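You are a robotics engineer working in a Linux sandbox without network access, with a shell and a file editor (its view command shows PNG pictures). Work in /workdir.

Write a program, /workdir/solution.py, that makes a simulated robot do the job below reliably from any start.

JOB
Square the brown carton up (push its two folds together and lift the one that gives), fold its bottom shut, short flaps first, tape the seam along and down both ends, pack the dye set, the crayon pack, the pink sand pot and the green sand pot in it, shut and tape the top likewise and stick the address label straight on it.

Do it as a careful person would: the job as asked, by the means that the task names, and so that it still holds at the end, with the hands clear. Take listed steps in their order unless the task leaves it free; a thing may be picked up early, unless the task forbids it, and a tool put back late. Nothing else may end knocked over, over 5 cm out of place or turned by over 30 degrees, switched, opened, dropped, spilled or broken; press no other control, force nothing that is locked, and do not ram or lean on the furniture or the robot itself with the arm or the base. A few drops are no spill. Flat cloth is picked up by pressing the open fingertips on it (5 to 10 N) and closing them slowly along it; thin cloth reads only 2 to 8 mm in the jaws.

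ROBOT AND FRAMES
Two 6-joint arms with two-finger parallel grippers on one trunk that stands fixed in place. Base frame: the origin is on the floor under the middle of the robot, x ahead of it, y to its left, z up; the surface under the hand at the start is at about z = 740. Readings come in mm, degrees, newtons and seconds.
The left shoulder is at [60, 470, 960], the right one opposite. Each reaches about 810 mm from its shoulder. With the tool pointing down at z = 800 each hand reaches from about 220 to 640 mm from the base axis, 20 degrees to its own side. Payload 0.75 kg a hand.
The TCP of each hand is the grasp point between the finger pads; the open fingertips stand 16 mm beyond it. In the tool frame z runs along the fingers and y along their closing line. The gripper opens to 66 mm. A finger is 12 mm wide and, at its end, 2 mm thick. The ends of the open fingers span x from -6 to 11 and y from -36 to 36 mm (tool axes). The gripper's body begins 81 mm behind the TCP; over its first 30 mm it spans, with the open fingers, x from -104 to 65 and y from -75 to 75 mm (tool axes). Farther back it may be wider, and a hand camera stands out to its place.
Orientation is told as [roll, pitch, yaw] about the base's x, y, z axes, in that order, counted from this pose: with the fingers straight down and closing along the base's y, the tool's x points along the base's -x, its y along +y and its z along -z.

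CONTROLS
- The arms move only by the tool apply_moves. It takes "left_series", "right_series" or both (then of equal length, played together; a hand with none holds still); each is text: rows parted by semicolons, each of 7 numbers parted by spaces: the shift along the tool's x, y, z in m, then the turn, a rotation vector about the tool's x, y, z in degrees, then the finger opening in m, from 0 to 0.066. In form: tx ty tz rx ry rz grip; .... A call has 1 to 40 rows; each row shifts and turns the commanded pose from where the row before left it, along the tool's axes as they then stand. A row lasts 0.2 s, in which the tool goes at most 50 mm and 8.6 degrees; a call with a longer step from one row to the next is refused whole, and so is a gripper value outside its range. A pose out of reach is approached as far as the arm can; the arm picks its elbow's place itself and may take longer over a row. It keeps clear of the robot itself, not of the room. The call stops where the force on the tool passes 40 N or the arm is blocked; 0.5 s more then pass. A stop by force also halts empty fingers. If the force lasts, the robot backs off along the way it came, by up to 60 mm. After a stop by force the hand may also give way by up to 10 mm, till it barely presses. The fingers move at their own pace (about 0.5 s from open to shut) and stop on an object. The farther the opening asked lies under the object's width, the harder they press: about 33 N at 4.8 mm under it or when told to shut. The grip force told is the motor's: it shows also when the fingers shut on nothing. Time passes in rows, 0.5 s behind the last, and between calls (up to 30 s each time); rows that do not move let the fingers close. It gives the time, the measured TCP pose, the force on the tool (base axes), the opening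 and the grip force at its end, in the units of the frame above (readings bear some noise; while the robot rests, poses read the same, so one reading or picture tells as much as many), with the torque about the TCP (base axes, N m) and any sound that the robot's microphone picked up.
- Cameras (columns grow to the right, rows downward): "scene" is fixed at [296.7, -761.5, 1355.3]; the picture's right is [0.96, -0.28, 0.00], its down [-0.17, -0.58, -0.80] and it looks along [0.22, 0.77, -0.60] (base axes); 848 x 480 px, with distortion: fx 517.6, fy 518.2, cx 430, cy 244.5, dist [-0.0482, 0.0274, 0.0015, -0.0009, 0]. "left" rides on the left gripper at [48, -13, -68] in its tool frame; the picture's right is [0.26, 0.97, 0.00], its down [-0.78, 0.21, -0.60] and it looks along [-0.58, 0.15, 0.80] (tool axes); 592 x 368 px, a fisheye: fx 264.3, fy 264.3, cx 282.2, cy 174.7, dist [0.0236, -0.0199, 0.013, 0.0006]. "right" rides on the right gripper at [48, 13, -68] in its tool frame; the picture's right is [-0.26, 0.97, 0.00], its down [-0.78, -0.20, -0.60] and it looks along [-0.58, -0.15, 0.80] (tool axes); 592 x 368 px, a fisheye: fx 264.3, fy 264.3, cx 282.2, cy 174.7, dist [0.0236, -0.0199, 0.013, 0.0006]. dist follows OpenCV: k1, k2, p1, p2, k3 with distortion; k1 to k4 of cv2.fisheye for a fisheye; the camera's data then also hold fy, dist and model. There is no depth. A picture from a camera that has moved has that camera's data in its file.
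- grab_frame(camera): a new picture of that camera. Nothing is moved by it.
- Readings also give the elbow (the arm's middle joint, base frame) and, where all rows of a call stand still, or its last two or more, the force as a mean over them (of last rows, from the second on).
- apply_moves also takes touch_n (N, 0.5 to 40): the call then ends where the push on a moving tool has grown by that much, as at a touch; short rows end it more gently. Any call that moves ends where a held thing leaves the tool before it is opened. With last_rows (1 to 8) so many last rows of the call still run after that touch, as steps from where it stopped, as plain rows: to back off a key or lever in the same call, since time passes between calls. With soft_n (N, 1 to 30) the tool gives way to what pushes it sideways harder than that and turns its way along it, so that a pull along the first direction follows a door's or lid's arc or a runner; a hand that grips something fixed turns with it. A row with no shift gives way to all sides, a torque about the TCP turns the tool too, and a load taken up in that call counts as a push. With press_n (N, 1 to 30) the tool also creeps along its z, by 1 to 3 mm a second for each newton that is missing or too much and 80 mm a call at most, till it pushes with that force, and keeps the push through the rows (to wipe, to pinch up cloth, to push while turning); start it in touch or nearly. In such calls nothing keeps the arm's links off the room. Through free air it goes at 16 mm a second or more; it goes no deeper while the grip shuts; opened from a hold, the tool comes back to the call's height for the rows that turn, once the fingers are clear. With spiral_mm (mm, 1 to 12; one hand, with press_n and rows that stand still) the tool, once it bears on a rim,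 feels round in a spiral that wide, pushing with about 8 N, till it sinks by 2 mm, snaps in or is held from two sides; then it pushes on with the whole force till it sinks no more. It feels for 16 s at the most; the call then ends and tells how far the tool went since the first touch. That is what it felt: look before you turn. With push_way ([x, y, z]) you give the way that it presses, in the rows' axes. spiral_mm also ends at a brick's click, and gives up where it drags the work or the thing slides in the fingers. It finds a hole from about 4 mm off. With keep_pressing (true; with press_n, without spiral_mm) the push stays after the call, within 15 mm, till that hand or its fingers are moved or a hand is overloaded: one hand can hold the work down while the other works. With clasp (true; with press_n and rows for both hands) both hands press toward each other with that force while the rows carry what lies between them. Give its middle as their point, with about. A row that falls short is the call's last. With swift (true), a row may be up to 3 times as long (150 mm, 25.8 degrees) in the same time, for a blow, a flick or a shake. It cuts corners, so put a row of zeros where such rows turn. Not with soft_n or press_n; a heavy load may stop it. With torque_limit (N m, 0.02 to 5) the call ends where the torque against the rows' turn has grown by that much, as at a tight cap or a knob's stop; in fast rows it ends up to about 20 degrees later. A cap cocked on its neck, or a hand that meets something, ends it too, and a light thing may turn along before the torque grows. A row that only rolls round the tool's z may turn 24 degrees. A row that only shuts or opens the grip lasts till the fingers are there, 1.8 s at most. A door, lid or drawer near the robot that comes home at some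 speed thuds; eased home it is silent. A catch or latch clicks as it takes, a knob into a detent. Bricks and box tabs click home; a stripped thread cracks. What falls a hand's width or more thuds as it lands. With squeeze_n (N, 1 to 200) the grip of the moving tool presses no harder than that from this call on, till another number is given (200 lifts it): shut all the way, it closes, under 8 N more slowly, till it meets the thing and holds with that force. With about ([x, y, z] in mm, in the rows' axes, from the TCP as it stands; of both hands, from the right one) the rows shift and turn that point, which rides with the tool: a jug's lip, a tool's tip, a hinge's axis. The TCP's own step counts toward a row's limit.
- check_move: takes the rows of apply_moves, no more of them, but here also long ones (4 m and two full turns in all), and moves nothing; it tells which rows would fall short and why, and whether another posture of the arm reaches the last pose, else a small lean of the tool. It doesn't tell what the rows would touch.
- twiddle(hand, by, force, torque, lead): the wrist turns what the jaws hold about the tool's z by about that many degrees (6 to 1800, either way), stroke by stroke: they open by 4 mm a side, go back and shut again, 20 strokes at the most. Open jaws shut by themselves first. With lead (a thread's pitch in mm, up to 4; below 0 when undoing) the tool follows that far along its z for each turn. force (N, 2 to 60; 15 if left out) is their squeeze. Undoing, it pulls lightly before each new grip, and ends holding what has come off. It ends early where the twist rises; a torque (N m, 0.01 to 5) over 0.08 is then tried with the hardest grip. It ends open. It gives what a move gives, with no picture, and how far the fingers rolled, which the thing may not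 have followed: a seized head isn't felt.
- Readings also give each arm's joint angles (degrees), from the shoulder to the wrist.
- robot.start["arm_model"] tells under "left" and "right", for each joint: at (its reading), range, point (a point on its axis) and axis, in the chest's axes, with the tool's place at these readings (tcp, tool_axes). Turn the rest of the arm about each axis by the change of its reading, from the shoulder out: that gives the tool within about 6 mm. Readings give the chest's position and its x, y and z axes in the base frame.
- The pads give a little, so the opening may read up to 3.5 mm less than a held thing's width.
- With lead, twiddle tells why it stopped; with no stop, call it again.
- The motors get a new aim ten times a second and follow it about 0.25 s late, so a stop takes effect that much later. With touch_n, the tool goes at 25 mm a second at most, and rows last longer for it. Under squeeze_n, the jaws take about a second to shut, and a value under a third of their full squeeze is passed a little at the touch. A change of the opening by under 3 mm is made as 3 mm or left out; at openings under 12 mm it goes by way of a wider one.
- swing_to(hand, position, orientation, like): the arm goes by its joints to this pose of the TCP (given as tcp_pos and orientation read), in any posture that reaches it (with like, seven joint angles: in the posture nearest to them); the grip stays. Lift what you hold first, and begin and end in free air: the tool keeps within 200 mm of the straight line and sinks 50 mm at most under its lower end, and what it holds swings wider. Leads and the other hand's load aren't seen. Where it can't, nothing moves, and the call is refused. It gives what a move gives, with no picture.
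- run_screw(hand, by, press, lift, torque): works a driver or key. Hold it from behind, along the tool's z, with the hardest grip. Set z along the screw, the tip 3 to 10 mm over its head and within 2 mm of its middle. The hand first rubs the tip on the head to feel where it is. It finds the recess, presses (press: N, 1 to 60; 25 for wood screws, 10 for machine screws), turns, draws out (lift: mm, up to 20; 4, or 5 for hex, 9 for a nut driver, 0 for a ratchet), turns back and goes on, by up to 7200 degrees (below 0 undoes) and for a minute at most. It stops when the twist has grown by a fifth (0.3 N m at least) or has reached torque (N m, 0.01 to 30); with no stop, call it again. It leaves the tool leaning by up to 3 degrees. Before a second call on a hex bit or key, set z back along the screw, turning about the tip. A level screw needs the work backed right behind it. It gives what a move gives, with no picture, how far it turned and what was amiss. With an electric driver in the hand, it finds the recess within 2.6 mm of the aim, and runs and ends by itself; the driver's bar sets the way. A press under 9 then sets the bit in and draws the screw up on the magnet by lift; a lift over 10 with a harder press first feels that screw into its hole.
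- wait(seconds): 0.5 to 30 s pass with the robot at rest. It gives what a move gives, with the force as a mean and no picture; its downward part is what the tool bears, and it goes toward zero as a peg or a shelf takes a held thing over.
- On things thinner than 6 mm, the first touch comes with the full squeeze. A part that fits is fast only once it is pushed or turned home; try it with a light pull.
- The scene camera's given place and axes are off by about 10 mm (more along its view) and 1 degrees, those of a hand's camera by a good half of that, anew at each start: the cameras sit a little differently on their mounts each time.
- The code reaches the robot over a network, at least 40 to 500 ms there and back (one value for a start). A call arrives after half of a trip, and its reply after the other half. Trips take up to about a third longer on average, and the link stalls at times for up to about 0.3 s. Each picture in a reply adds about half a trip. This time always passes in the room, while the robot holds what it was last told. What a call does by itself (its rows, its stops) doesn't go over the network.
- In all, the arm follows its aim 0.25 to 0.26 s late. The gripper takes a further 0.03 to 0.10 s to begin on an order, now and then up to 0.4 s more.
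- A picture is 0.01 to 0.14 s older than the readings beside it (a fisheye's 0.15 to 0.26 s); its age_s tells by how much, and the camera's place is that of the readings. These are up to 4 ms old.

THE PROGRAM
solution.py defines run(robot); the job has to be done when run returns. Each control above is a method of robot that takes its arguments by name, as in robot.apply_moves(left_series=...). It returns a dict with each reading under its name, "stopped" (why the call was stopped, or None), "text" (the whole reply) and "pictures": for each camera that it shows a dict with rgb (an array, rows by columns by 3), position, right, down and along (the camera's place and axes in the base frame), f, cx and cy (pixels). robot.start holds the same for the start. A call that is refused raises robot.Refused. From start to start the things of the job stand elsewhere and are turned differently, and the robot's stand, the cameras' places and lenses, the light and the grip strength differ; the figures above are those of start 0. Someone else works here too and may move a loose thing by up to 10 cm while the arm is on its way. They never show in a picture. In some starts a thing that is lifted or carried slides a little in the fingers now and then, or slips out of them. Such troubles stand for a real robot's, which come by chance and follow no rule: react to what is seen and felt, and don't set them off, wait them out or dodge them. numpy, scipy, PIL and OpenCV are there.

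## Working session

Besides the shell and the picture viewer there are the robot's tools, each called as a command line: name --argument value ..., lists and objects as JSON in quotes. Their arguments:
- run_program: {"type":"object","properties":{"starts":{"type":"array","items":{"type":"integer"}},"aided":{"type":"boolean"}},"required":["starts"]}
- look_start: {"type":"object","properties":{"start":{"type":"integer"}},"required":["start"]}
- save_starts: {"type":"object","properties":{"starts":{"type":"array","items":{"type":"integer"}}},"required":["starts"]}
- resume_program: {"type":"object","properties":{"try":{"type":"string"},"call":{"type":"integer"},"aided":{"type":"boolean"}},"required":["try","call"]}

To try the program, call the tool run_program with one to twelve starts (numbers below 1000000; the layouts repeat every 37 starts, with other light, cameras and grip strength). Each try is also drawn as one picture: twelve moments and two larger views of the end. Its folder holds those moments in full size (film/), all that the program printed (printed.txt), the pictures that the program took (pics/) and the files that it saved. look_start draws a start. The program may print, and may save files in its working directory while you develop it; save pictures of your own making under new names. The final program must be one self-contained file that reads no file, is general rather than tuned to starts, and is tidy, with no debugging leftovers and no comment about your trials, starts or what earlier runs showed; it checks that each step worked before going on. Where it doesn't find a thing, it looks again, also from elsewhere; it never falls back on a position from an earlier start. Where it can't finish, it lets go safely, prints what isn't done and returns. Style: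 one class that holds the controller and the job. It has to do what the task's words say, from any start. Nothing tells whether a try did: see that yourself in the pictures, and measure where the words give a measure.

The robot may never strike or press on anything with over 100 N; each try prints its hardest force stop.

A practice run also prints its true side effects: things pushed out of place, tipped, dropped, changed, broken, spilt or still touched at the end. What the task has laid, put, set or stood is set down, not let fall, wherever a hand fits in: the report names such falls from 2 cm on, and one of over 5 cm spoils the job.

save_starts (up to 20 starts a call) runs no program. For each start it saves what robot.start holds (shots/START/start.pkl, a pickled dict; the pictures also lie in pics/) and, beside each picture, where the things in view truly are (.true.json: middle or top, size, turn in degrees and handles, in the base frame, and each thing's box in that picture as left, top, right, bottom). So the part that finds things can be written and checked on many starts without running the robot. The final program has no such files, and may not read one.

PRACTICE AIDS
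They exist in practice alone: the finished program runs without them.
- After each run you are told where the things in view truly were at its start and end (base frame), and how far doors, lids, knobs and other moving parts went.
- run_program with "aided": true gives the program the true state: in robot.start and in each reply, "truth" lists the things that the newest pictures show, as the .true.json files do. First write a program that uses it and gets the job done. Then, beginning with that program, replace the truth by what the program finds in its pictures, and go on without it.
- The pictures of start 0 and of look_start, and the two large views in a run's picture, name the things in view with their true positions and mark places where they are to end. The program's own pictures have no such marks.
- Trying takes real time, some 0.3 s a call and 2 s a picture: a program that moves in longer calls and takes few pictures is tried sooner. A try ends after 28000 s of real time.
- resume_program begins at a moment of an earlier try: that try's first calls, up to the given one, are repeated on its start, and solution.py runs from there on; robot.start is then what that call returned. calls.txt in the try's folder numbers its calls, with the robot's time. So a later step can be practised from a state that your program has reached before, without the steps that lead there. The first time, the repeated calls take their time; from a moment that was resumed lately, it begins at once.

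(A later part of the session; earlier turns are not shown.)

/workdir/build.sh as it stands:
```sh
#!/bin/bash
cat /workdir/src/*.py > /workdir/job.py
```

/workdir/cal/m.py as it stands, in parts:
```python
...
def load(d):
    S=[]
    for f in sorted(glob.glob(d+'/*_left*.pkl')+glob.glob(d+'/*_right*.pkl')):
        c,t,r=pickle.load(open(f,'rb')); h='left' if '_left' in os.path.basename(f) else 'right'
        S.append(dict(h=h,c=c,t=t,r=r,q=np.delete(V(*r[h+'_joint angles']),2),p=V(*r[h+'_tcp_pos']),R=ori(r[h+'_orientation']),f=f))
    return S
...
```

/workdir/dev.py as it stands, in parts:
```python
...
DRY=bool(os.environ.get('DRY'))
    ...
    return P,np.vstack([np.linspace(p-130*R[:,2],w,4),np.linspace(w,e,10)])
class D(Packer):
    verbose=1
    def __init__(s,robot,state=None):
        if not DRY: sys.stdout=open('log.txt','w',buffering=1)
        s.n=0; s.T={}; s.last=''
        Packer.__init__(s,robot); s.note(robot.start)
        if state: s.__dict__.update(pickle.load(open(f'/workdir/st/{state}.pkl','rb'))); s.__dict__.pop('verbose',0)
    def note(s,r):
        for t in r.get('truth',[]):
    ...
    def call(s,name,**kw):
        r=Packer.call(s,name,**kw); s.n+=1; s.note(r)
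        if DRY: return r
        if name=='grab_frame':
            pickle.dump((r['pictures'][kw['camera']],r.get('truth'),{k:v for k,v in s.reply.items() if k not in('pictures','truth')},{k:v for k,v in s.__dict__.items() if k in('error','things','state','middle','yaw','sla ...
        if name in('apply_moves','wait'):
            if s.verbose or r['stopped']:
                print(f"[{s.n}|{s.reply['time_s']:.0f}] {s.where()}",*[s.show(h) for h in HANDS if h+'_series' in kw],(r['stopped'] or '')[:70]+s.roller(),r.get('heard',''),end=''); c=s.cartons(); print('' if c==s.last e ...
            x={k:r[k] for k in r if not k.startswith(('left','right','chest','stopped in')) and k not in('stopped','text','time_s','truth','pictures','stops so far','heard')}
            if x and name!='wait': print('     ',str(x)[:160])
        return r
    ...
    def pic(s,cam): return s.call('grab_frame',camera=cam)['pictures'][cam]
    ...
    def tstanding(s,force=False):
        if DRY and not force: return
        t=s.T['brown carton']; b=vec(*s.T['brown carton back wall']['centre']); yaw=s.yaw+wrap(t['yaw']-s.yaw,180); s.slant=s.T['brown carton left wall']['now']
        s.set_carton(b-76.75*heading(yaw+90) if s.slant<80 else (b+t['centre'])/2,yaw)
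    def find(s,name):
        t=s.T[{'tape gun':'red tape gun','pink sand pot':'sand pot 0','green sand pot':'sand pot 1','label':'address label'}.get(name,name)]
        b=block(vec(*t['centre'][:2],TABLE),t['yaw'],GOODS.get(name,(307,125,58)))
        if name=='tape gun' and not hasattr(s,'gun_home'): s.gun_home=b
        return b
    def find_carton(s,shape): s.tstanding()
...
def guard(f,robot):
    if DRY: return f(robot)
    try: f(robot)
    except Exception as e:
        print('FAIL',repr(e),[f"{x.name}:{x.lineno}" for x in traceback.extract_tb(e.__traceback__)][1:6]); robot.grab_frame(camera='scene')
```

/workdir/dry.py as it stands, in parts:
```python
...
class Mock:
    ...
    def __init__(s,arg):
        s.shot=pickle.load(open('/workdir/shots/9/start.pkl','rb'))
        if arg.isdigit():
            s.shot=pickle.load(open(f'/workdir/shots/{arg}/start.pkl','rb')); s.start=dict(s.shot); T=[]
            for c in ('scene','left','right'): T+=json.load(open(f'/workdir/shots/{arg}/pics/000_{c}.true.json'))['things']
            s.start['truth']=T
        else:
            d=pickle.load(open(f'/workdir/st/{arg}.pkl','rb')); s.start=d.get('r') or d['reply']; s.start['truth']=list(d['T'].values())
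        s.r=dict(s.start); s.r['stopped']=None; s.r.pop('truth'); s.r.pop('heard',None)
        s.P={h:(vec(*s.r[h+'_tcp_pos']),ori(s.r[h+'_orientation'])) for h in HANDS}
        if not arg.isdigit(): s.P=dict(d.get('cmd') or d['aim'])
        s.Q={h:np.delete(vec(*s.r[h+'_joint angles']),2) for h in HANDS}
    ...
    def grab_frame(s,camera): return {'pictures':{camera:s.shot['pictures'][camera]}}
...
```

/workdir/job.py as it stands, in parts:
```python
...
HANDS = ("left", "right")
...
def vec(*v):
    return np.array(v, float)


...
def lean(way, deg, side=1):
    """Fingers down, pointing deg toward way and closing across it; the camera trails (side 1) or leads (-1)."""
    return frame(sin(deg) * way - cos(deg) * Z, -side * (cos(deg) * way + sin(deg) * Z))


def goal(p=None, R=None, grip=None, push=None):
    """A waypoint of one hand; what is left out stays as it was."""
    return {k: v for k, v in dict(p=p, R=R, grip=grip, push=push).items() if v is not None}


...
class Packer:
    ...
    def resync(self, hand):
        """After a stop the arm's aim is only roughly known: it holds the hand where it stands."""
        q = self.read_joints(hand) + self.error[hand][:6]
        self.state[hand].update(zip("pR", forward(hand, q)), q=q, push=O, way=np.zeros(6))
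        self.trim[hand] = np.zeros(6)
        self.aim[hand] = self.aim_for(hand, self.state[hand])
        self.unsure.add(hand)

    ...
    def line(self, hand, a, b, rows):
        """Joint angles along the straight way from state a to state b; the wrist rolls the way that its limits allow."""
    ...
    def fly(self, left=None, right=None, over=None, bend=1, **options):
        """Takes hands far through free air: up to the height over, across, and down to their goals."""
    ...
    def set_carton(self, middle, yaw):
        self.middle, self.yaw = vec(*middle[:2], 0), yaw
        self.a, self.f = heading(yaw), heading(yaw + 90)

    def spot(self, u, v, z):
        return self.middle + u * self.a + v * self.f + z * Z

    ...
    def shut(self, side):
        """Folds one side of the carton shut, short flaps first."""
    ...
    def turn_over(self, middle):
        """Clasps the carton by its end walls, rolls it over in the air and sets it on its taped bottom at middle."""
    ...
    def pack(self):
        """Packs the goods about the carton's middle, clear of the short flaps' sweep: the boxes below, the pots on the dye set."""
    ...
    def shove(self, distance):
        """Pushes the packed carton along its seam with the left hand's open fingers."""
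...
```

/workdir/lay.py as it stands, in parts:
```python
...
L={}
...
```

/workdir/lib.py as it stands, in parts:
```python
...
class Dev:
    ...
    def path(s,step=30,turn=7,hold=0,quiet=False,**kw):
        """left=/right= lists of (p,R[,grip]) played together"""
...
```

View /workdir/runs/075_start9/film.png

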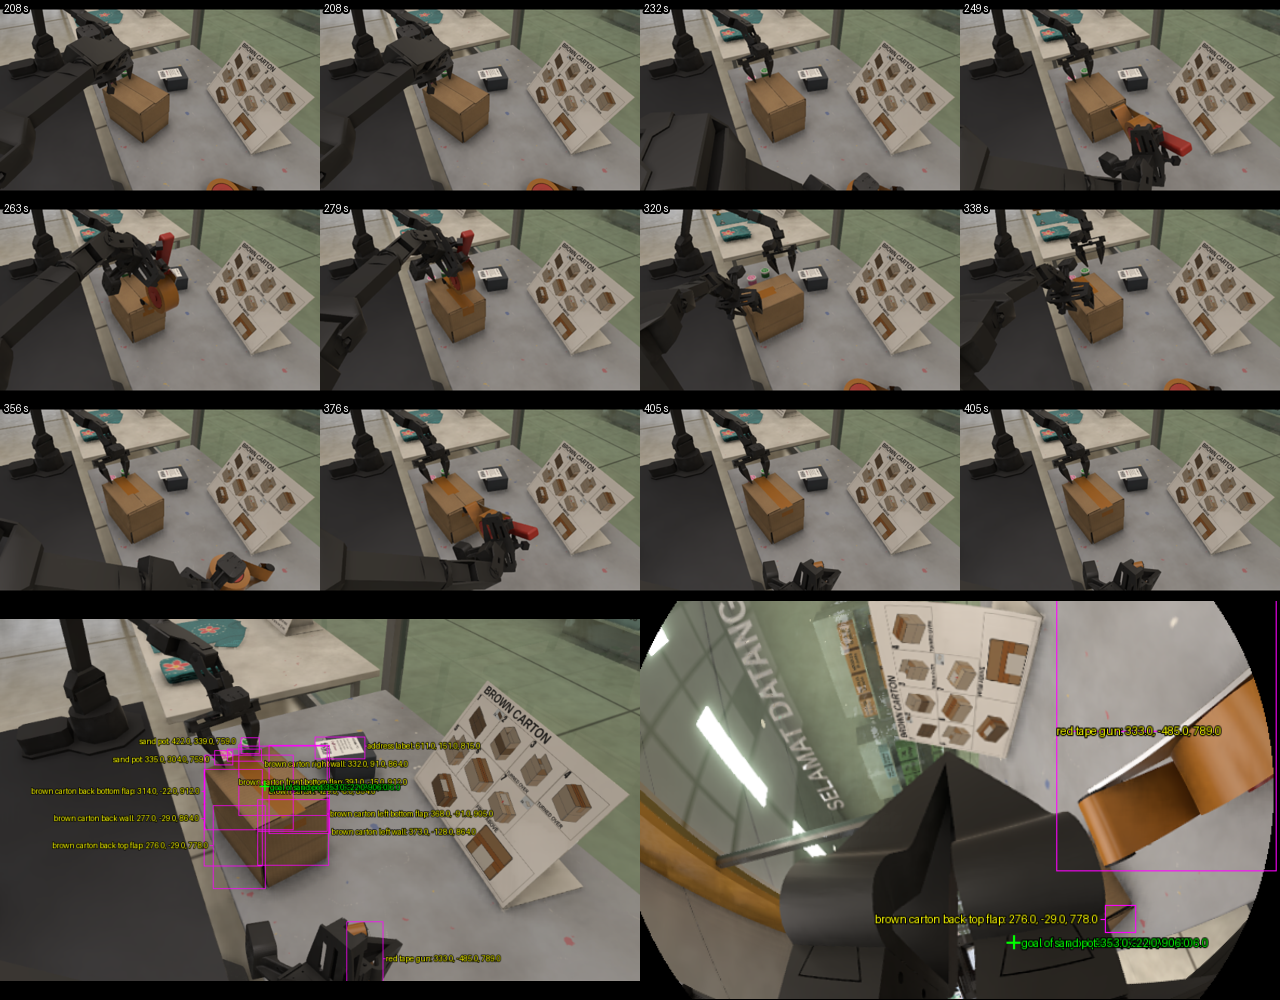

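```bash
cd /workdir; cat runs/075_start9/printed.txt | tail -5
python3 - <<'E'
s=open('dev.py').read()
s=s.replace("""        if state: s.__dict__.update(pickle.load(open(f'/workdir/st/{state}.pkl','rb'))); s.__dict__.pop('verbose',0)
""","""        if state: s.__dict__.update(load_state(state)); s.__dict__.pop('verbose',0)
        if isinstance(state,tuple): s.n=state[1]
""")
s=s.replace("class D(Packer):","""STATES={}
def load_state(state):
    if isinstance(state,tuple): return pickle.loads(pickle.load(open(f'/workdir/runs/{state[0]}/states.pkl','rb'))[state[1]])
    return pickle.load(open(f'/workdir/st/{state}.pkl','rb'))
class D(Packer):""")
s=s.replace("""        if DRY: return r
        if name=='grab_frame':""","""        if DRY: return r
        STATES[s.n]=pickle.dumps({**{k:v for k,v in s.__dict__.items() if k not in('robot','views','reply')},'reply':{k:v for k,v in s.reply.items() if k not in('pictures','truth')}})
        if name=='grab_frame':""")
s=s.replace("""robot.grab_frame(camera='scene')
""","""robot.grab_frame(camera='scene')
    pickle.dump(STATES,open('states.pkl','wb'))
""")
s=s.replace("(r['stopped'] or '')[:70]","(r['stopped'] or '')[:130]")
open('dev.py','w').write(s)
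s=open('dry.py').read()
s=s.replace("d=pickle.load(open(f'/workdir/st/{arg}.pkl','rb')); s.start","import dev; d=dev.load_state((arg.split('/')[0],int(arg.split('/')[1])) if '/' in arg else arg); s.start")
open('dry.py','w').write(s)
E
cat > solution.py <<'E'
import sys; sys.path.insert(0,'/workdir')
from dev import *
def job(robot):
    s=D(robot,'shut'); s.station=vec(375,-30,0),-82; s.n=166
    if not DRY:
        s.reply=robot.start if 'left_tcp_pos' in robot.start else s.call('wait',seconds=.5); s.pic('scene')
        for h in HANDS: s.resync(h)
    s.state['left']['grip']=66; s.set_carton((353,-18),-79); s.tstanding()
    s.fly(goal(s.spot(-150,0,990),lean(s.a,30)),goal(s.spot(200,0,990),lean(-s.a,30),66),over=990)
    s.find_carton('bottom'); s.turn_over(vec(368,20,0)); s.pic('scene'); s.find_carton('top')
    s.fly(right=goal(vec(380,-300,980),lean(-s.a,20)),over=980)
    s.pack(); s.pic('left'); s.pic('scene'); s.shove(50); s.find_carton('top')
    s.shut('top'); s.pic('scene')
def run(robot): guard(job,robot)
E
python3 dry.py shut 2>&1 | tail -30
```

```text
dry ok, time 279.7999999999995
   turn_over:684 14 left LIMIT [  29   31  134  124   59 -167] [  26   41  105   89   64 -143]
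   pinch:458 6 HANDS NEAR 10 [ 50  15  99  40  48 -74]
   pinch:459 3 HANDS NEAR 10 [ 50  20 104  47  41 -84]
   pinch:460 1 HANDS NEAR 10 [ 50  20 104  47  41 -84]
   fold_long:502 2 HANDS NEAR 10 [ 50  20 104  47  41 -84]
   fold_long:504 1 HANDS NEAR 10 [55 34 59 -9 83 67]
   fold_long:513 15 HANDS NEAR 0 HANDS NEAR 10 [ 45  30  91  20  41 -47] [ 46  30  96  50  41 -90]
   fold_long:515 1 HANDS NEAR 0 [ 46  30  96  50  41 -90]
   fold_long:518 7 HANDS NEAR 0 [ 47  -7 117  39  52 -74]
```

resume_program --try "075_start9" --call 166 --aided true

```text
start 9: the program ran to its end; ended at 485 s after 32 calls; force stops 1, the hardest at 43 N; side effects: party carton right is still touched; party carton back top is still touched; party carton front top is still touched; picture: runs/076_start9/film.png
truly, at the start (base frame, mm): brown carton middle [437.0, -64.0, 742.0], turned -93.0 degrees; dye set middle [321.0, 134.0, 756.0], turned 102.0 degrees; brown carton inside top [395.0, -62.0, 818.0], turned -93.0 degrees; crayon pack middle [460.0, 193.0, 751.0], turned 107.0 degrees; sand pot middle [335.0, 304.0, 759.0], turned -78.0 degrees; sand pot middle [422.0, 339.0, 759.0], turned -13.0 degrees; address label middle [611.0, 151.0, 815.0], turned -103.0 degrees; brown carton left bottom flap middle [356.0, -25.0, 748.0], turned to 0.0 degrees (shut 90.0, open 0.0); brown carton front bottom flap middle [351.0, -60.0, 742.0], turned to 0.0 degrees (shut 90.0, open 0.0); brown carton left wall middle [439.0, -29.0, 748.0], turned to 2.0 degrees (shut 90.0, open 0.0); brown carton back bottom flap middle [343.0, -209.0, 751.0], turned to 0.0 degrees (shut 90.0, open 0.0); brown carton left top flap middle [521.0, -33.0, 748.0], turned to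 0.0 degrees (shut 90.0, open 0.0); brown carton back wall middle [429.0, -214.0, 751.0], turned to 178.0 degrees (shut 90.0, open 0.0); brown carton front top flap middle [523.0, -69.0, 742.0], turned to 0.0 degrees (shut 90.0, open 0.0); brown carton right bottom flap middle [345.0, -245.0, 744.0], turned to -0.0 degrees (shut 90.0, open 0.0); brown carton right wall middle [427.0, -249.0, 744.0], turned to 2.0 degrees (shut 90.0, open 0.0)
truly, at the end (base frame, mm): brown carton middle [262.0, 23.0, 853.0], turned 100.0 degrees; dye set middle [314.0, 181.0, 756.0], turned 92.0 degrees; brown carton inside top [345.0, 10.0, 828.0], turned 100.0 degrees; crayon pack middle [365.0, 31.0, 823.0], turned -165.0 degrees; address label middle [611.0, 151.0, 815.0], turned -103.0 degrees; brown carton right top flap middle [306.0, 176.0, 828.0], turned to -1.5 degrees (shut 90.0, open 0.0); brown carton right wall middle [323.0, 118.0, 772.0], turned to 87.4 degrees (shut 90.0, open 0.0); brown carton right bottom flap middle [337.0, 63.0, 772.0], turned to 93.7 degrees (shut 90.0, open 0.0); brown carton front top flap middle [247.0, 84.0, 912.0], turned to 2.3 degrees (shut 90.0, open 0.0); brown carton back top flap middle [396.0, 123.0, 914.0], turned to -3.8 degrees (shut 90.0, open 0.0); brown carton back wall middle [411.0, 62.0, 855.0], turned to 92.6 degrees (shut 90.0, open 0.0); brown carton back bottom flap middle [383.0, 20.0, 821.0], turned to 90.4 degrees (shut 90.0, open 0.0); brown carton front bottom flap middle [309.0, -2.0, 822.0], turned to 90.4 degrees (shut 90.0, open 0.0); brown carton left bottom flap middle [352.0, -38.0, 878.0], turned to 91.6 degrees (shut 90.0, open 0.0); brown carton left top flap middle [334.0, 25.0, 992.0], turned to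 0.2 degrees (shut 90.0, open 0.0); brown carton left wall middle [350.0, -33.0, 936.0], turned to 87.4 degrees (shut 90.0, open 0.0)
truly, parts that move: brown carton left bottom flap turns from 90 (shut) to 0 (open) degrees: 0 at the start, 0 to 95.1 on the way, 91.6 at the end; brown carton front bottom flap turns from 90 (shut) to 0 (open) degrees: 0 at the start, 0 to 90.5 on the way, 90.4 at the end; brown carton left wall turns from 90 (shut) to 0 (open) degrees: 2 at the start, 2 to 87.7 on the way, 87.4 at the end; brown carton back bottom flap turns from 90 (shut) to 0 (open) degrees: 0 at the start, 0 to 90.5 on the way, 90.4 at the end; brown carton left top flap turns from 90 (shut) to 0 (open) degrees: 0 at the start, -0.2 to 0.2 on the way, 0.2 at the end; brown carton back wall turns from 90 (shut) to 0 (open) degrees: 178 at the start, 92.3 to 178 on the way, 92.6 at the end; brown carton front top flap turns from 90 (shut) to 0 (open) degrees: 0 at the start, -0.6 to 2.4 on the way, 2.3 at the end; brown carton right bottom flap turns from 90 (shut) to 0 (open) degrees: -0 at the start, -0 to 95.1 on the way, 93.7 at the end
```

```bash
cd /workdir; bash lg | cut -c1-190
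```

```text
[168|414] job:9 l 331,68,959 e -5,4,-31 g66 F4 r 388,-526,989 e -1,-3,-1 g22 F8   | 349,-14,864 y101 t90 bbf90 fbf90 lbf95 lw87 rbf94
[171|419] job:9 l 327,130,992 e 1,0,2 g66 F6 r 388,-214,989 e 1,1,-1 g66 F5  thud
[172|420] turn_over:676 l 326,130,992 e 0,1,2 g66 F7 r 388,-214,989 e 1,1,-1 g66 F5  
[173|427] turn_over:676 l 319,144,898 e 1,2,-2 g66 F2 r 379,-170,900 e 0,-1,-0 g66 F2  
[174|429] turn_over:677 l 325,111,851 e 0,-1,1 g66 F4 r 374,-138,851 e 0,2,1 g66 F5  
[175|430] turn_over:679 l 330,103,848 e 3,3,-2 g66 F19 r 376,-130,850 e 5,-3,0 g66 F15   | 352,-12,864 y104 t90 bbf90 fbf90 lbf95 lw87 rbf94
[176|433] turn_over:680 l 325,98,925 e -2,-2,0 g66 F7 r 370,-127,925 e -1,0,-0 g66 F9   | 350,-12,916 y104 t89 bbf90 fbf90 lbf95 lw87 rbf94
[177|441] turn_over:682 l 326,100,922 e -1,0,-3 g66 F7 r 369,-126,924 e -2,1,-1 g66 F8   | 334,-13,934 y99 t91 bbf90 fbf90 lbf95 lw87 rbf94
[178|445] turn_over:684 l 346,132,817 e 0,-1,1 g66 F12 r 393,-95,816 e 2,-2,1 g66 F11   | 356,18,816 y99 t90 bbf90 fbf90 lbf95 lw87 rbf94
[179|448] turn_over:685 l 341,155,804 e -1,-0,-3 g66 F7 r 395,-116,807 e 1,-1,-0 g66 F7   | 356,20,806 y99 t90 bbf90 fbf90 lbf95 lw87 rbf94
[180|450] turn_over:686 l 338,189,932 e 3,-1,2 g66 F4 r 402,-149,932 e 1,1,2 g66 F3  
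[182|451] job:11 r 402,-150,980 e 1,0,0 g66 F3  
[183|453] job:11 r 381,-300,981 e 1,-0,1 g66 F7  
[184|454] grasp:693 l 338,189,934 e 3,-1,4 g66 F4  
[185|456] grasp:693 l 467,166,812 e -1,-0,0 g66 F2  
[186|458] grasp:695 l 468,166,747 e -0,-0,0 g66 F5  
[187|460] grasp:696 l 470,166,748 e 1,-1,1 g52 F5  
[188|462] grasp:697 l 467,166,796 e -1,0,-1 g52 F5  
[189|464] pack:714 l 470,168,943 e 2,2,0 g52 F5  
[190|468] pack:714 l 405,-16,943 e -0,-1,-0 g52 F6   | 342,-4,790 y101 t90 bbf90 fbf90 lbf95 lw87 rbf94
[191|470] pack:716 l 404,-16,796 e -2,-1,-1 g52 F2  
[192|472] pack:717 l 409,-21,773 e 3,-6,16 g52 F21   | 345,-6,790 y100 t90 bbf90 fbf90 lbf95 lw87 rbf94
[193|474] pack:718 l 412,-22,774 e 7,-6,17 g62 F14   | 346,-6,790 y100 t90 bbf90 fbf90 lbf92 lw87 rbf94
[194|477] pack:719 l 405,-16,934 e -1,-1,4 g62 F3   | 345,-6,790 y100 t90 bbf90 fbf90 lbf92 lw87 rbf94
[195|478] grasp:693 l 404,-16,934 e -1,-1,4 g62 F3  
[196|483] grasp:693 l 316,142,823 e 0,-0,1 g66 F5   | 315,41,842 y90 t88 bbf90 fbf90 lbf92 lw87 rbf94 rtf-4
[197|484] grasp:695 l 317,129,805 e 1,-13,48 g66 F3 stopped in row 6 (left hand): the force on the tool passed its limit at 43 N (the readings are from after the stop); the commanded  | 336,
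FAIL RuntimeError('an arm was stopped: stopped in row 6 (left hand): the force on the tool passed its limit at 43 N (the readings are from after the stop); the commanded pose is now the meas
```

```bash
cd /workdir
cat lay.py; cat cal/m.py cal/f.py cal/h.py
```

```text
import json,glob,pickle,numpy as np
L={}
for i in range(37):
    T={}
    for c in ('scene','left','right'):
        for t in json.load(open(f'/workdir/shots/{i}/pics/000_{c}.true.json'))['things']:
            n=t['name']
            if n=='sand pot': n+=' 1' if 'sand pot 0' in T and T['sand pot 0']['centre']!=t['centre'] else ' 0'
            T[n]=t
    L[i]=T
import sys,glob; sys.path.insert(0,'/workdir')
from lib import *
from scipy.optimize import least_squares
def load(d):
    S=[]
    for f in sorted(glob.glob(d+'/*_left*.pkl')+glob.glob(d+'/*_right*.pkl')):
        c,t,r=pickle.load(open(f,'rb')); h='left' if '_left' in os.path.basename(f) else 'right'
        S.append(dict(h=h,c=c,t=t,r=r,q=np.delete(V(*r[h+'_joint angles']),2),p=V(*r[h+'_tcp_pos']),R=ori(r[h+'_orientation']),f=f))
    return S
sift=cv2.SIFT_create(1500,contrastThreshold=.02)
def feats(e):
    rgb=e['c']['rgb']; g=cv2.cvtColor(rgb,cv2.COLOR_RGB2GRAY); m=(cv2.blur(g,(9,9))>55).astype(np.uint8); m=cv2.erode(m,np.ones((5,5),np.uint8))
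    k,d=sift.detectAndCompute(g,m); d=np.sqrt(d/d.sum(1,keepdims=True)); e['uv']=np.array([x.pt for x in k])-.25; e['d']=d
    e['w']=rays(e['c'],e['uv']); e['A']=cam_axes(e['c']); e['b']=e['w']@e['A'].T; e['o']=V(*e['c']['position'])
def match(a,b):
    S=a['d']@b['d'].T; t=unit(b['o']-a['o']); n=np.cross(a['w'],t); n/=np.linalg.norm(n,axis=1)[:,None]
    ok=(np.abs(n@b['w'].T)<.17)&((a['w']@t)[:,None]>(b['w']@t)[None]-.1)
    D=np.sqrt(np.maximum(2-2*np.where(ok,S,0),0)); j=D.argmin(1); p=np.partition(D,1,axis=1); i=np.arange(len(j))
    k=(p[:,0]<.72*p[:,1])&(D.argmin(0)[j]==i)&(p[:,0]<.45)
    return i[k],j[k]
def pairs(S):
    for e in S: feats(e)
    I=[];J=[];A=[];B=[]
    for i in range(len(S)):
        for j in range(i):
            if np.linalg.norm(S[i]['o']-S[j]['o'])<25: continue
            u,v=match(S[i],S[j]); I+=[i]*len(u);J+=[j]*len(u);A.append(S[i]['b'][u]);B.append(S[j]['b'][v])
    return np.array(I),np.array(J),np.vstack(A),np.vstack(B)
def epi(M,O,Rs):
    I,J,A,B=M; a=np.einsum('nij,nj->ni',Rs[I],A); b=np.einsum('nij,nj->ni',Rs[J],B); t=O[J]-O[I]
    n1=np.cross(t,a); n2=np.cross(t,b); return 264*(n1*b).sum(1)/np.sqrt((n1**2).sum(1)+(n2**2).sum(1))
if __name__=='__main__':
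    S=load(sys.argv[1]); t0=time.time(); M=pairs(S); print(len(S),len(M[0]),time.time()-t0,[len(e['uv']) for e in S]); print(np.bincount(M[0],minlength=len(S))+np.bincount(M[1],minlength=len(S)))
    for e in S[:3]+S[-2:]:
        p,R=fk(e['h'],e['q'])[:2]; print(e['h'],p-e['p'],rvec(R@e['R'].T),'cam in tool',e['R'].T@(e['o']-e['p']),np.round(e['A']@e['R'],3).ravel().tolist())
    pickle.dump((S,M),open('/tmp/cal_%s.pk'%sys.argv[1].split('start')[-1],'wb'))
from m import *
import scipy.sparse as sp
def res(a,b,t):
    n1=np.cross(t,a); n2=np.cross(t,b); return 264*(n1*b).sum(1)/np.sqrt((n1**2).sum(1)+(n2**2).sum(1))
def normal(M,O,Rs,sc):
    I,J,A,B=M; a=np.einsum('nij,nj->ni',Rs[I],A); b=np.einsum('nij,nj->ni',Rs[J],B); t=O[J]-O[I]; r=res(a,b,t); e=1e-4
    dt=np.column_stack([(res(a,b,t+e*x)-r)/e for x in np.eye(3)]); k=np.radians(e)
    da=np.column_stack([(res(a+k*np.cross(x,a),b,t)-r)/e for x in np.eye(3)]); db=np.column_stack([(res(a,b+k*np.cross(x,b),t)-r)/e for x in np.eye(3)])
    w=1/(1+(r/sc)**2); n=len(r); cols=np.hstack([6*I[:,None]+np.arange(6),6*J[:,None]+np.arange(6)])
    Jm=sp.csr_matrix(((np.hstack([-dt,da,dt,db])*w[:,None]).ravel(),(np.repeat(np.arange(n),12),cols.ravel())),shape=(n,6*len(O)))
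    return (Jm.T@Jm).toarray(),Jm.T@(w*r),r
def free(S,M):
    O0=np.array([e['o'] for e in S]); R0=np.array([e['A'].T for e in S]); x=np.zeros((len(S),6)); P=np.tile(V(1,1,1,100,100,100)/15**2,len(S))
    for sc in (20,15,10,7,5,3,2,1.5,1,1,1,1,1,1,1):
        Rs=Rot.from_rotvec(np.radians(x[:,3:])).as_matrix()@R0; Hh,g,r=normal(M,O0+x[:,:3],Rs,sc); k=1/sc**2
        x-=np.linalg.solve(Hh*k+np.diag(P),g*k+P*x.ravel()).reshape(-1,6)
    print('inl',np.mean(abs(r)<1.5),'med',np.median(abs(r))); return x,O0+x[:,:3],Rs,Hh
if __name__=='__main__':
    S,M=pickle.load(open(f'/tmp/cal_{sys.argv[1]}.pk','rb')); x,O,Rs,Hh=free(S,M)
    for e,v in zip(S,x): print(e['h'][0],e['q'],v[:3],np.round(v[3:],2).tolist())
    pickle.dump((x,O,Rs,Hh),open(f'/tmp/free_{sys.argv[1]}.pk','wb'))
from f import *
from g import chain
np.set_printoptions(precision=2)
def campose(e,th,d):
    h=e['h']; p0,R0=fk(h,e['q'])[:2]; p,R=fk(h,e['q']+th[:6]+d)[:2]
    return p+R@(R0.T@(e['o']-p0)+th[6:9]), R@rot_(th[9:])@R0.T@e['A'].T
def rot_(v): return Rot.from_rotvec(np.radians(v)).as_matrix()
def calib(S,M,sd=.2):
    n=len(S); x=np.zeros(24+6*n); P=1/np.r_[[1.5,1,1,2.5,2.5,2.5,5,5,5,.5,.5,.5]*2,[sd]*(6*n)]**2; B=np.zeros((6*n,len(x)))
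    for i,e in enumerate(S):
        h=e['h']; k=12*(h=='right'); p,R=fk(h,e['q'])[:2]; J=jac(h,e['q']); J[:3]=np.radians(1000*J[:3]+np.cross(J[3:].T,e['o']-p).T)
        B[6*i:6*i+6,k:k+6]=B[6*i:6*i+6,24+6*i:30+6*i]=J; B[6*i:6*i+3,k+6:k+9]=B[6*i+3:6*i+6,k+9:k+12]=R
    for sc in (20,15,10,7,5,4,3,2,1.5,1,1,1,1,1):
        C=[campose(e,x[12*(e['h']=='right'):][:12],x[24+6*i:30+6*i]) for i,e in enumerate(S)]; O=np.array([c[0] for c in C]); Rs=np.array([c[1] for c in C])
        Hh,g,r=normal(M,O,Rs,sc); k=1/sc**2; N=B.T@Hh@B*k+np.diag(P)
        x-=np.linalg.solve(N,B.T@g*k+P*x)
    return x,O,Rs,r,np.linalg.inv(N)
def sub(S,M,idx):
    m=-np.ones(len(S),int); m[idx]=np.arange(len(idx)); k=(m[M[0]]>=0)&(m[M[1]]>=0); return [S[i] for i in idx],(m[M[0][k]],m[M[1][k]],M[2][k],M[3][k])
def tips(x):
    o=[]
    for h,k in (('left',0),('right',12)):
        for p,R in ((V(380,-80,930),ori([0,0,0])),(V(400,-100,770),ori([0,0,45]))):
            p=p+(150*Y if h=='left' else 0); q=ik(h,p,R); o.append(fk(h,q+x[k:k+6])[0]-p)
    return np.ravel(o)
if __name__=='__main__':
  for k in (9,1):
    S,M=pickle.load(open(f'/tmp/cal_{k}.pk','rb')); x,O,Rs,r,C=calib(S,M); print(k,np.mean(abs(r)<1.5),np.median(abs(r))); print(x[:24].reshape(2,12)); print('sd',np.sqrt(np.diag(C))[:24].reshape(2,12)); d=x[24:].reshape(-1,6); print('d rms',d.std(0),tips(x))
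    pickle.dump((x,O,Rs,None),open(f'/tmp/par_{k}.pk','wb'))
    way=np.array([np.sign(S[i]['q']-S[i-1]['q']) for i in range(32)]); tau=np.array([chain(e['h'],e['q']) for e in S]); ok=np.arange(32)%16>0
    print('way',[round(np.polyfit(way[ok,j],d[ok,j],1)[0],2) for j in range(6)],'tau',[round(np.polyfit(tau[ok,j],d[ok,j],1)[0],2) for j in range(1,6)])
    rng=np.random.default_rng(0)
    for n in (8,8,8,6,6,6,4,4):
        idx=np.r_[np.sort(rng.choice(16,n,False)),16+np.sort(rng.choice(16,n,False))]; x2=calib(*sub(S,M,idx))[0]; print(n,np.round(tips(x2)-tips(x),1).tolist())
```

```bash
cd /workdir; cat > /tmp/t.py <<'E'
import sys; sys.path.insert(0,'/workdir')
from lay import *
import cv2
names=set(n for T in L.values() for n in T); print(sorted(n for n in names if 'carton' not in n))
def rect(c,yaw,l,w,off=(0,0)):
    a=np.array([np.cos(np.radians(yaw)),np.sin(np.radians(yaw))]); f=np.array([-a[1],a[0]]); c=np.array(c[:2])+off[0]*a+off[1]*f
    return np.array([c+i*l/2*a+j*w/2*f for i,j in((-1,-1),(1,-1),(1,1),(-1,1))])
ims=[]
for i,T in L.items():
    im=np.full((150,300,3),255,np.uint8); px=lambda P:np.column_stack([(540-P[:,1])*.23,(800-P[:,0])*.23]).astype(np.int32)
    for x in (200,300,400,500,600,700): cv2.line(im,(0,int((800-x)*.23)),(300,int((800-x)*.23)),(225,225,225))
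    for y in (-600,-400,-200,0,200,400): cv2.line(im,(int((540-y)*.23),0),(int((540-y)*.23),150),(225,225,225) if y else (170,170,170))
    for n,t in T.items():
        if n=='brown carton': cv2.fillPoly(im,[px(rect(t['centre'],t['yaw'],370,244,(75,0)))],(120,170,210))
    for n,t in T.items():
        c=t['centre'];y=t.get('yaw',0)
        if n=='dye set': cv2.fillPoly(im,[px(rect(c,y,100,50))],(160,40,140))
        if n=='crayon pack': cv2.fillPoly(im,[px(rect(c,y,92,52))],(0,140,255))
        if 'pot' in n: cv2.circle(im,tuple(px(np.array([c[:2]]))[0]),6,(60,170,60),-1)
        if 'label' in n: cv2.fillPoly(im,[px(rect(c,y,120,118,(0,26)))],(60,60,60)); cv2.fillPoly(im,[px(rect(c,y,76,114))],(220,220,220))
        if 'gun' in n: cv2.fillPoly(im,[px(rect(c,y,307,125))],(60,60,220))
    cv2.circle(im,tuple(px(np.array([[375,-30]]))[0]),int(138*.23),(0,0,0))
    cv2.putText(im,str(i),(2,14),0,.5,(0,0,0)); cv2.rectangle(im,(0,0),(299,149),(0,0,0)); ims.append(im)
ims+=[ims[0]*0]*3
cv2.imwrite('v/a.png',np.vstack([np.hstack(ims[k:k+5]) for k in range(0,40,5)]))
print({k:v for k,v in L[9]['address label'].items()}); print(L[9]['dye set']); print(L[9]['sand pot 0']); print(L[0].get('red tape gun'))
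E
python3 /tmp/t.py
```

```text
['address label', 'crayon pack', 'dye set', 'folded batik t-shirt', 'label feeder', 'leaflet', 'red tape gun', 'sand pot 0', 'sand pot 1']Traceback (most recent call last):
  File "/tmp/t.py", line 16, in <module>
    c=t['centre'];y=t.get('yaw',0)
      ~^^^^^^^^^^
KeyError: 'centre'
```

View /workdir/v/a.png

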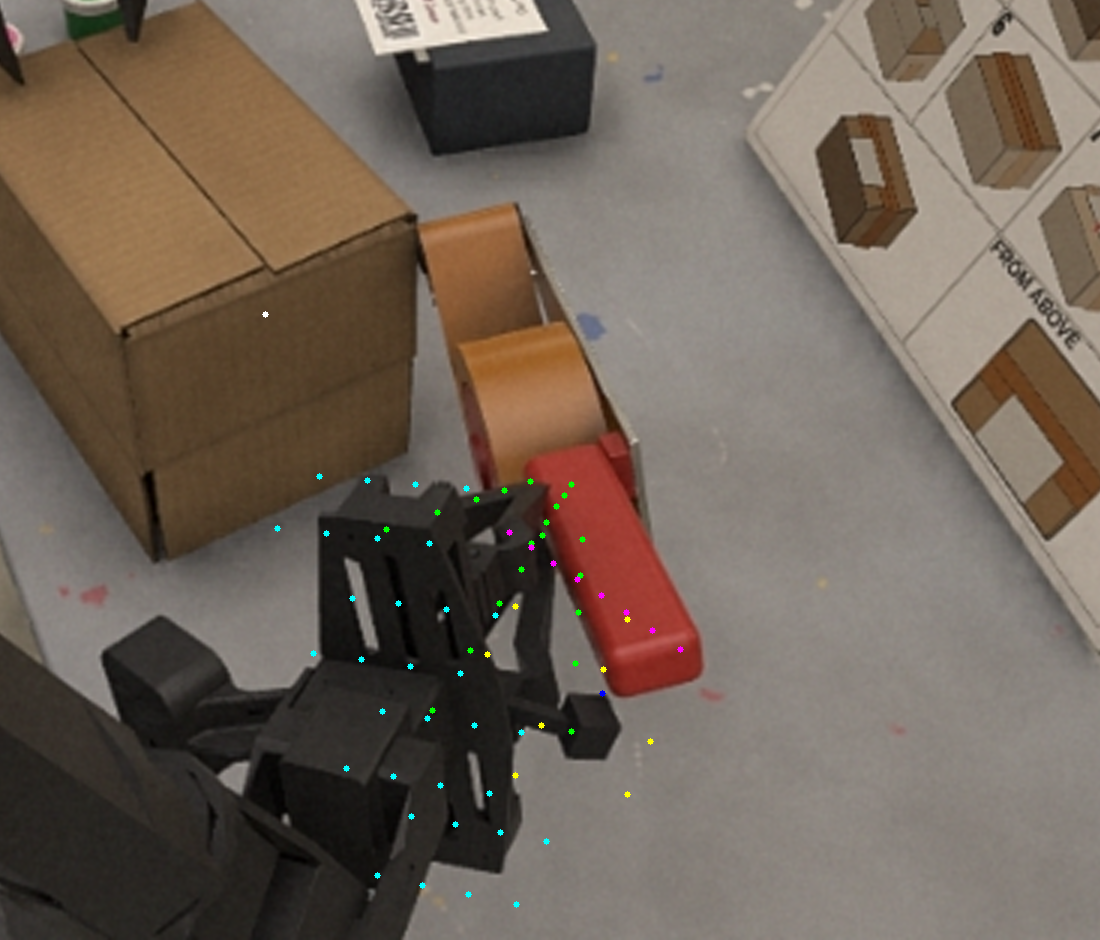

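```bash
cd /workdir; sed -i "s/c=t\['centre'\];y=t.get('yaw',0)/c=t.get('centre');y=t.get('yaw',0)/; s/if 'label' in n:/if n=='address label':/" /tmp/t.py; python3 /tmp/t.py; python3 -c "
from lay import *
for i in (0,9,31): print(L[i].get('label feeder'),L[i].get('leaflet'))"
```

```text
['address label', 'crayon pack', 'dye set', 'folded batik t-shirt', 'label feeder', 'leaflet', 'red tape gun', 'sand pot 0', 'sand pot 1']
{'name': 'address label', 'centre': [611.0, 151.0, 815.0], 'size': [76.0, 114.0, 0.0], 'yaw': -103.0, 'tilt': 0, 'foot_top_z': [814.0, 816.0]}
{'name': 'dye set', 'centre': [321.0, 134.0, 756.0], 'size': [100.0, 50.0, 32.0], 'yaw': 102.0, 'tilt': 0, 'foot_top_z': [740.0, 772.0], 'box': [365, -50, 469, 43]}
{'name': 'sand pot', 'centre': [335.0, 304.0, 759.0], 'size': [50.0, 50.0, 38.0], 'yaw': -78.0, 'tilt': 0, 'foot_top_z': [740.0, 778.0], 'box': [483, -31, 545, 33]}
None
{'name': 'label feeder', 'centre': [603.0, 237.0, 777.0], 'size': [120.0, 118.0, 75.0], 'yaw': -103.0, 'tilt': 0, 'foot_top_z': [740.0, 815.0], 'box': [487, 127, 529, 139]} None
None None
None None
```

View /workdir/v/a.png

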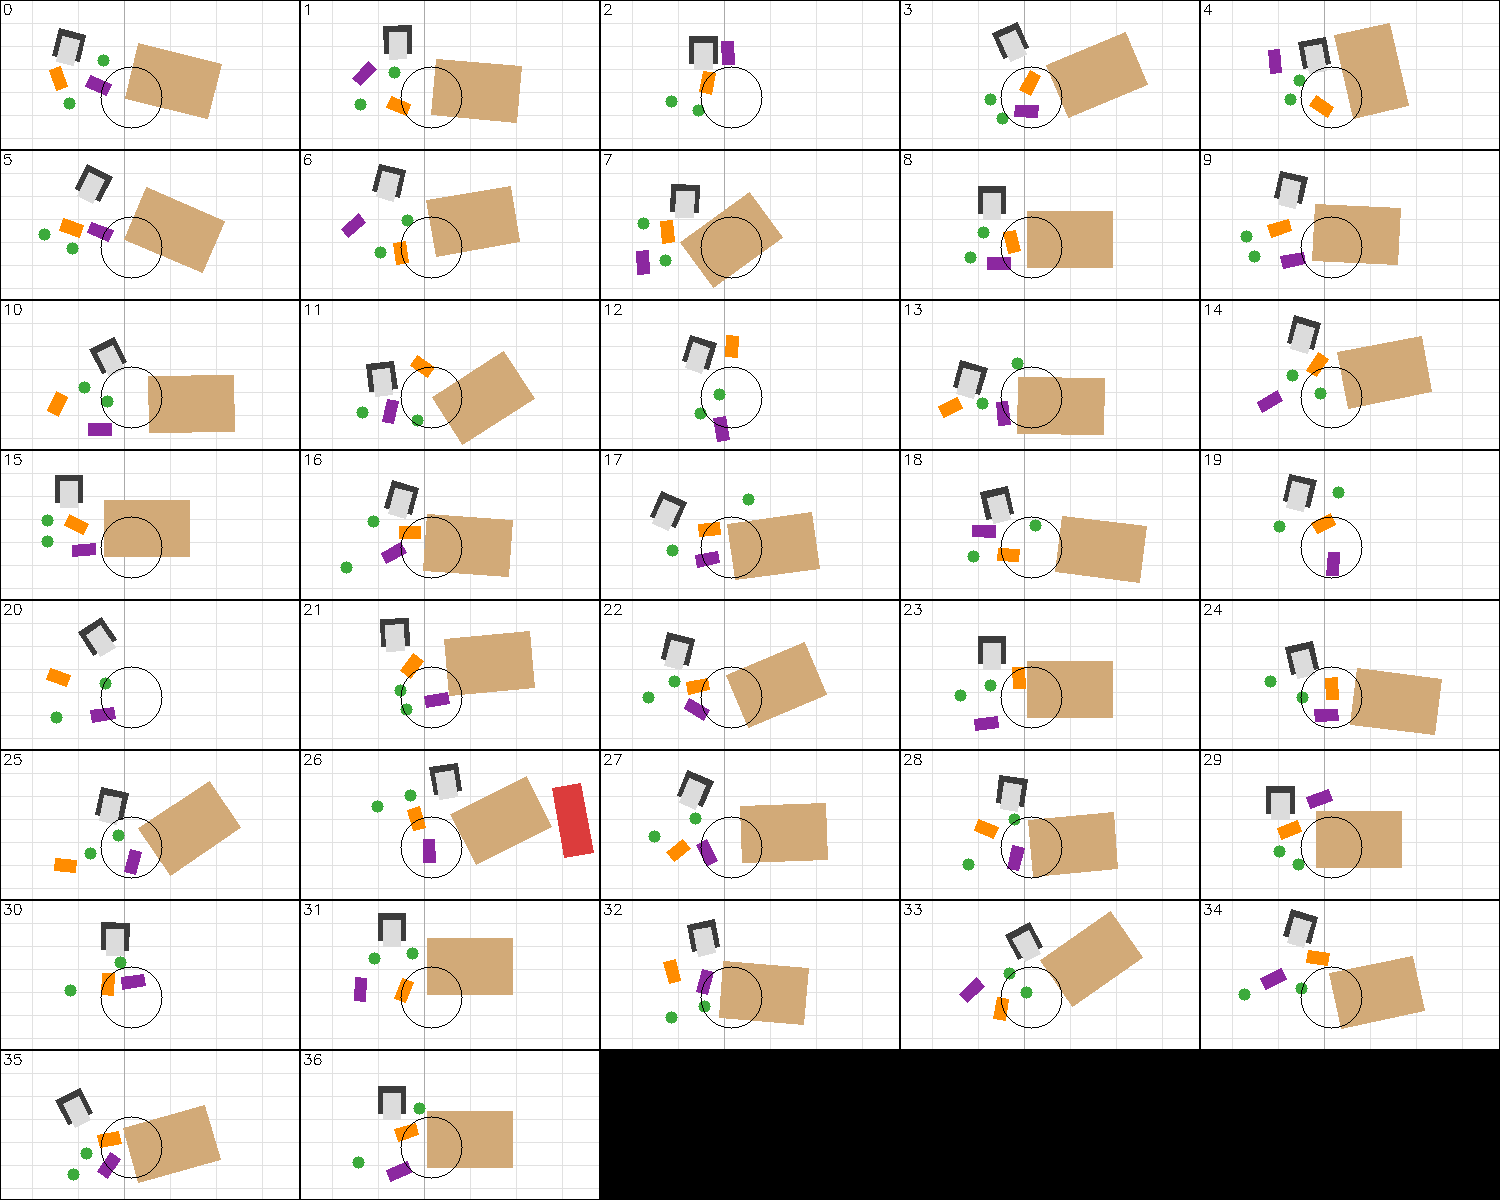

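```bash
cd /workdir; grep -h "stand_up\|lock_square" runs/06[56]_start9/solution.py runs/070_start9/solution.py; python3 - <<'E'
import cv2,numpy as np
ims=[cv2.imread(f'shots/{i}/pics/000_left.png') for i in (1,3,6,8,14,17,21,26,33)]
cv2.imwrite('v/a.png',np.vstack([np.hstack(ims[k:k+3]) for k in (0,3,6)]))
E
cat runs/056_start9/solution.py; ls runs/056_start9 | head -50 | tr '\n' ' '
```

```text
    s.stand_up(M+120*heading(yaw),yaw); s.tstanding(); s.save('standing')
    s.lock_square(120); s.tstanding(); s.save('locked')
import sys; sys.path.insert(0,'/workdir')
from steps import *
def camat(c0,h,p,R):
    c=dict(c0); o,r,al=CAM[h]; r=unit(r); al=unit(al-r*(al@r)); c.update(position=p+R@o,right=R@r,along=R@al,down=R@np.cross(al,r)); return c
def run(robot):
    s=Ctl(robot); C,a=s.C(); C[2]=745; b=np.cross(Z,a); P=np.array([C+x*a+y*b for x in(-110,260) for y in(-122,122)]); rng=np.random.default_rng(1)
    park={'left':W(V(330,420,1080),ori([0,0,0])),'right':W(V(330,-480,1080),ori([0,0,0]))}
    s.fly(**park,quiet=True)
    for h in H:
        sg=1 if h=='left' else -1; c0=robot.start['pictures'][h]; L=[]
        while len(L)<16:
            p=V(rng.uniform(250,520),sg*rng.uniform(-220,400),rng.uniform(870,1120)); z=tilt(rot(Z,rng.uniform(0,360))@X,rng.uniform(0,55)); R=frame(z,x=rot(Z,rng.uniform(0,360))@X)
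            q=ik(h,p,R)
            if q is None or q[2]<30 or q[4]<20 or q[4]>120 or abs(q[5])>160 or abs(q[3])>100 or q[1]<-60: continue
            w=fk(h,q)[3]
            if w[0]<215 or max((p+R@V(x,0,-120))[0] for x in(-112,65))>560: continue
            uv=project(camat(c0,h,p,R),P); d=np.hypot(uv[:,0]-290,uv[:,1]-180)
            if d.max()>260 or uv[:,1].min()<8 or uv[:,1].max()>340 or uv[:,1].mean()>190: continue
            L.append((p,R,q))
        q=s.qw[h]
        while L:
            i=min(range(len(L)),key=lambda i:np.abs((L[i][2]-q)*V(2,2,2,1,1,1)).max()); p,R,q=L.pop(i)
            s.fly(**{h:W(p,R)},sign=1,quiet=True); s.pic(h)
        s.fly(**{h:park[h]},sign=1,quiet=True)
    s.carton()
003_left.pkl 005_left.pkl 007_left.pkl 009_left.pkl 011_left.pkl 013_left.pkl 015_left.pkl 017_left.pkl 019_left.pkl 021_left.pkl 023_left.pkl 025_left.pkl 027_left.pkl 029_left.pkl 032_left.pkl 034_left.pkl 037_right.pkl 039_right.pkl 041_right.pkl 043_right.pkl 045_right.pkl 047_right.pkl 049_right.pkl 051_right.pkl 053_right.pkl 055_right.pkl 057_right.pkl 059_right.pkl 061_right.pkl 063_right.pkl 065_right.pkl 067_right.pkl calls.txt film film.png log.txt pics printed.txt solution.py 
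```

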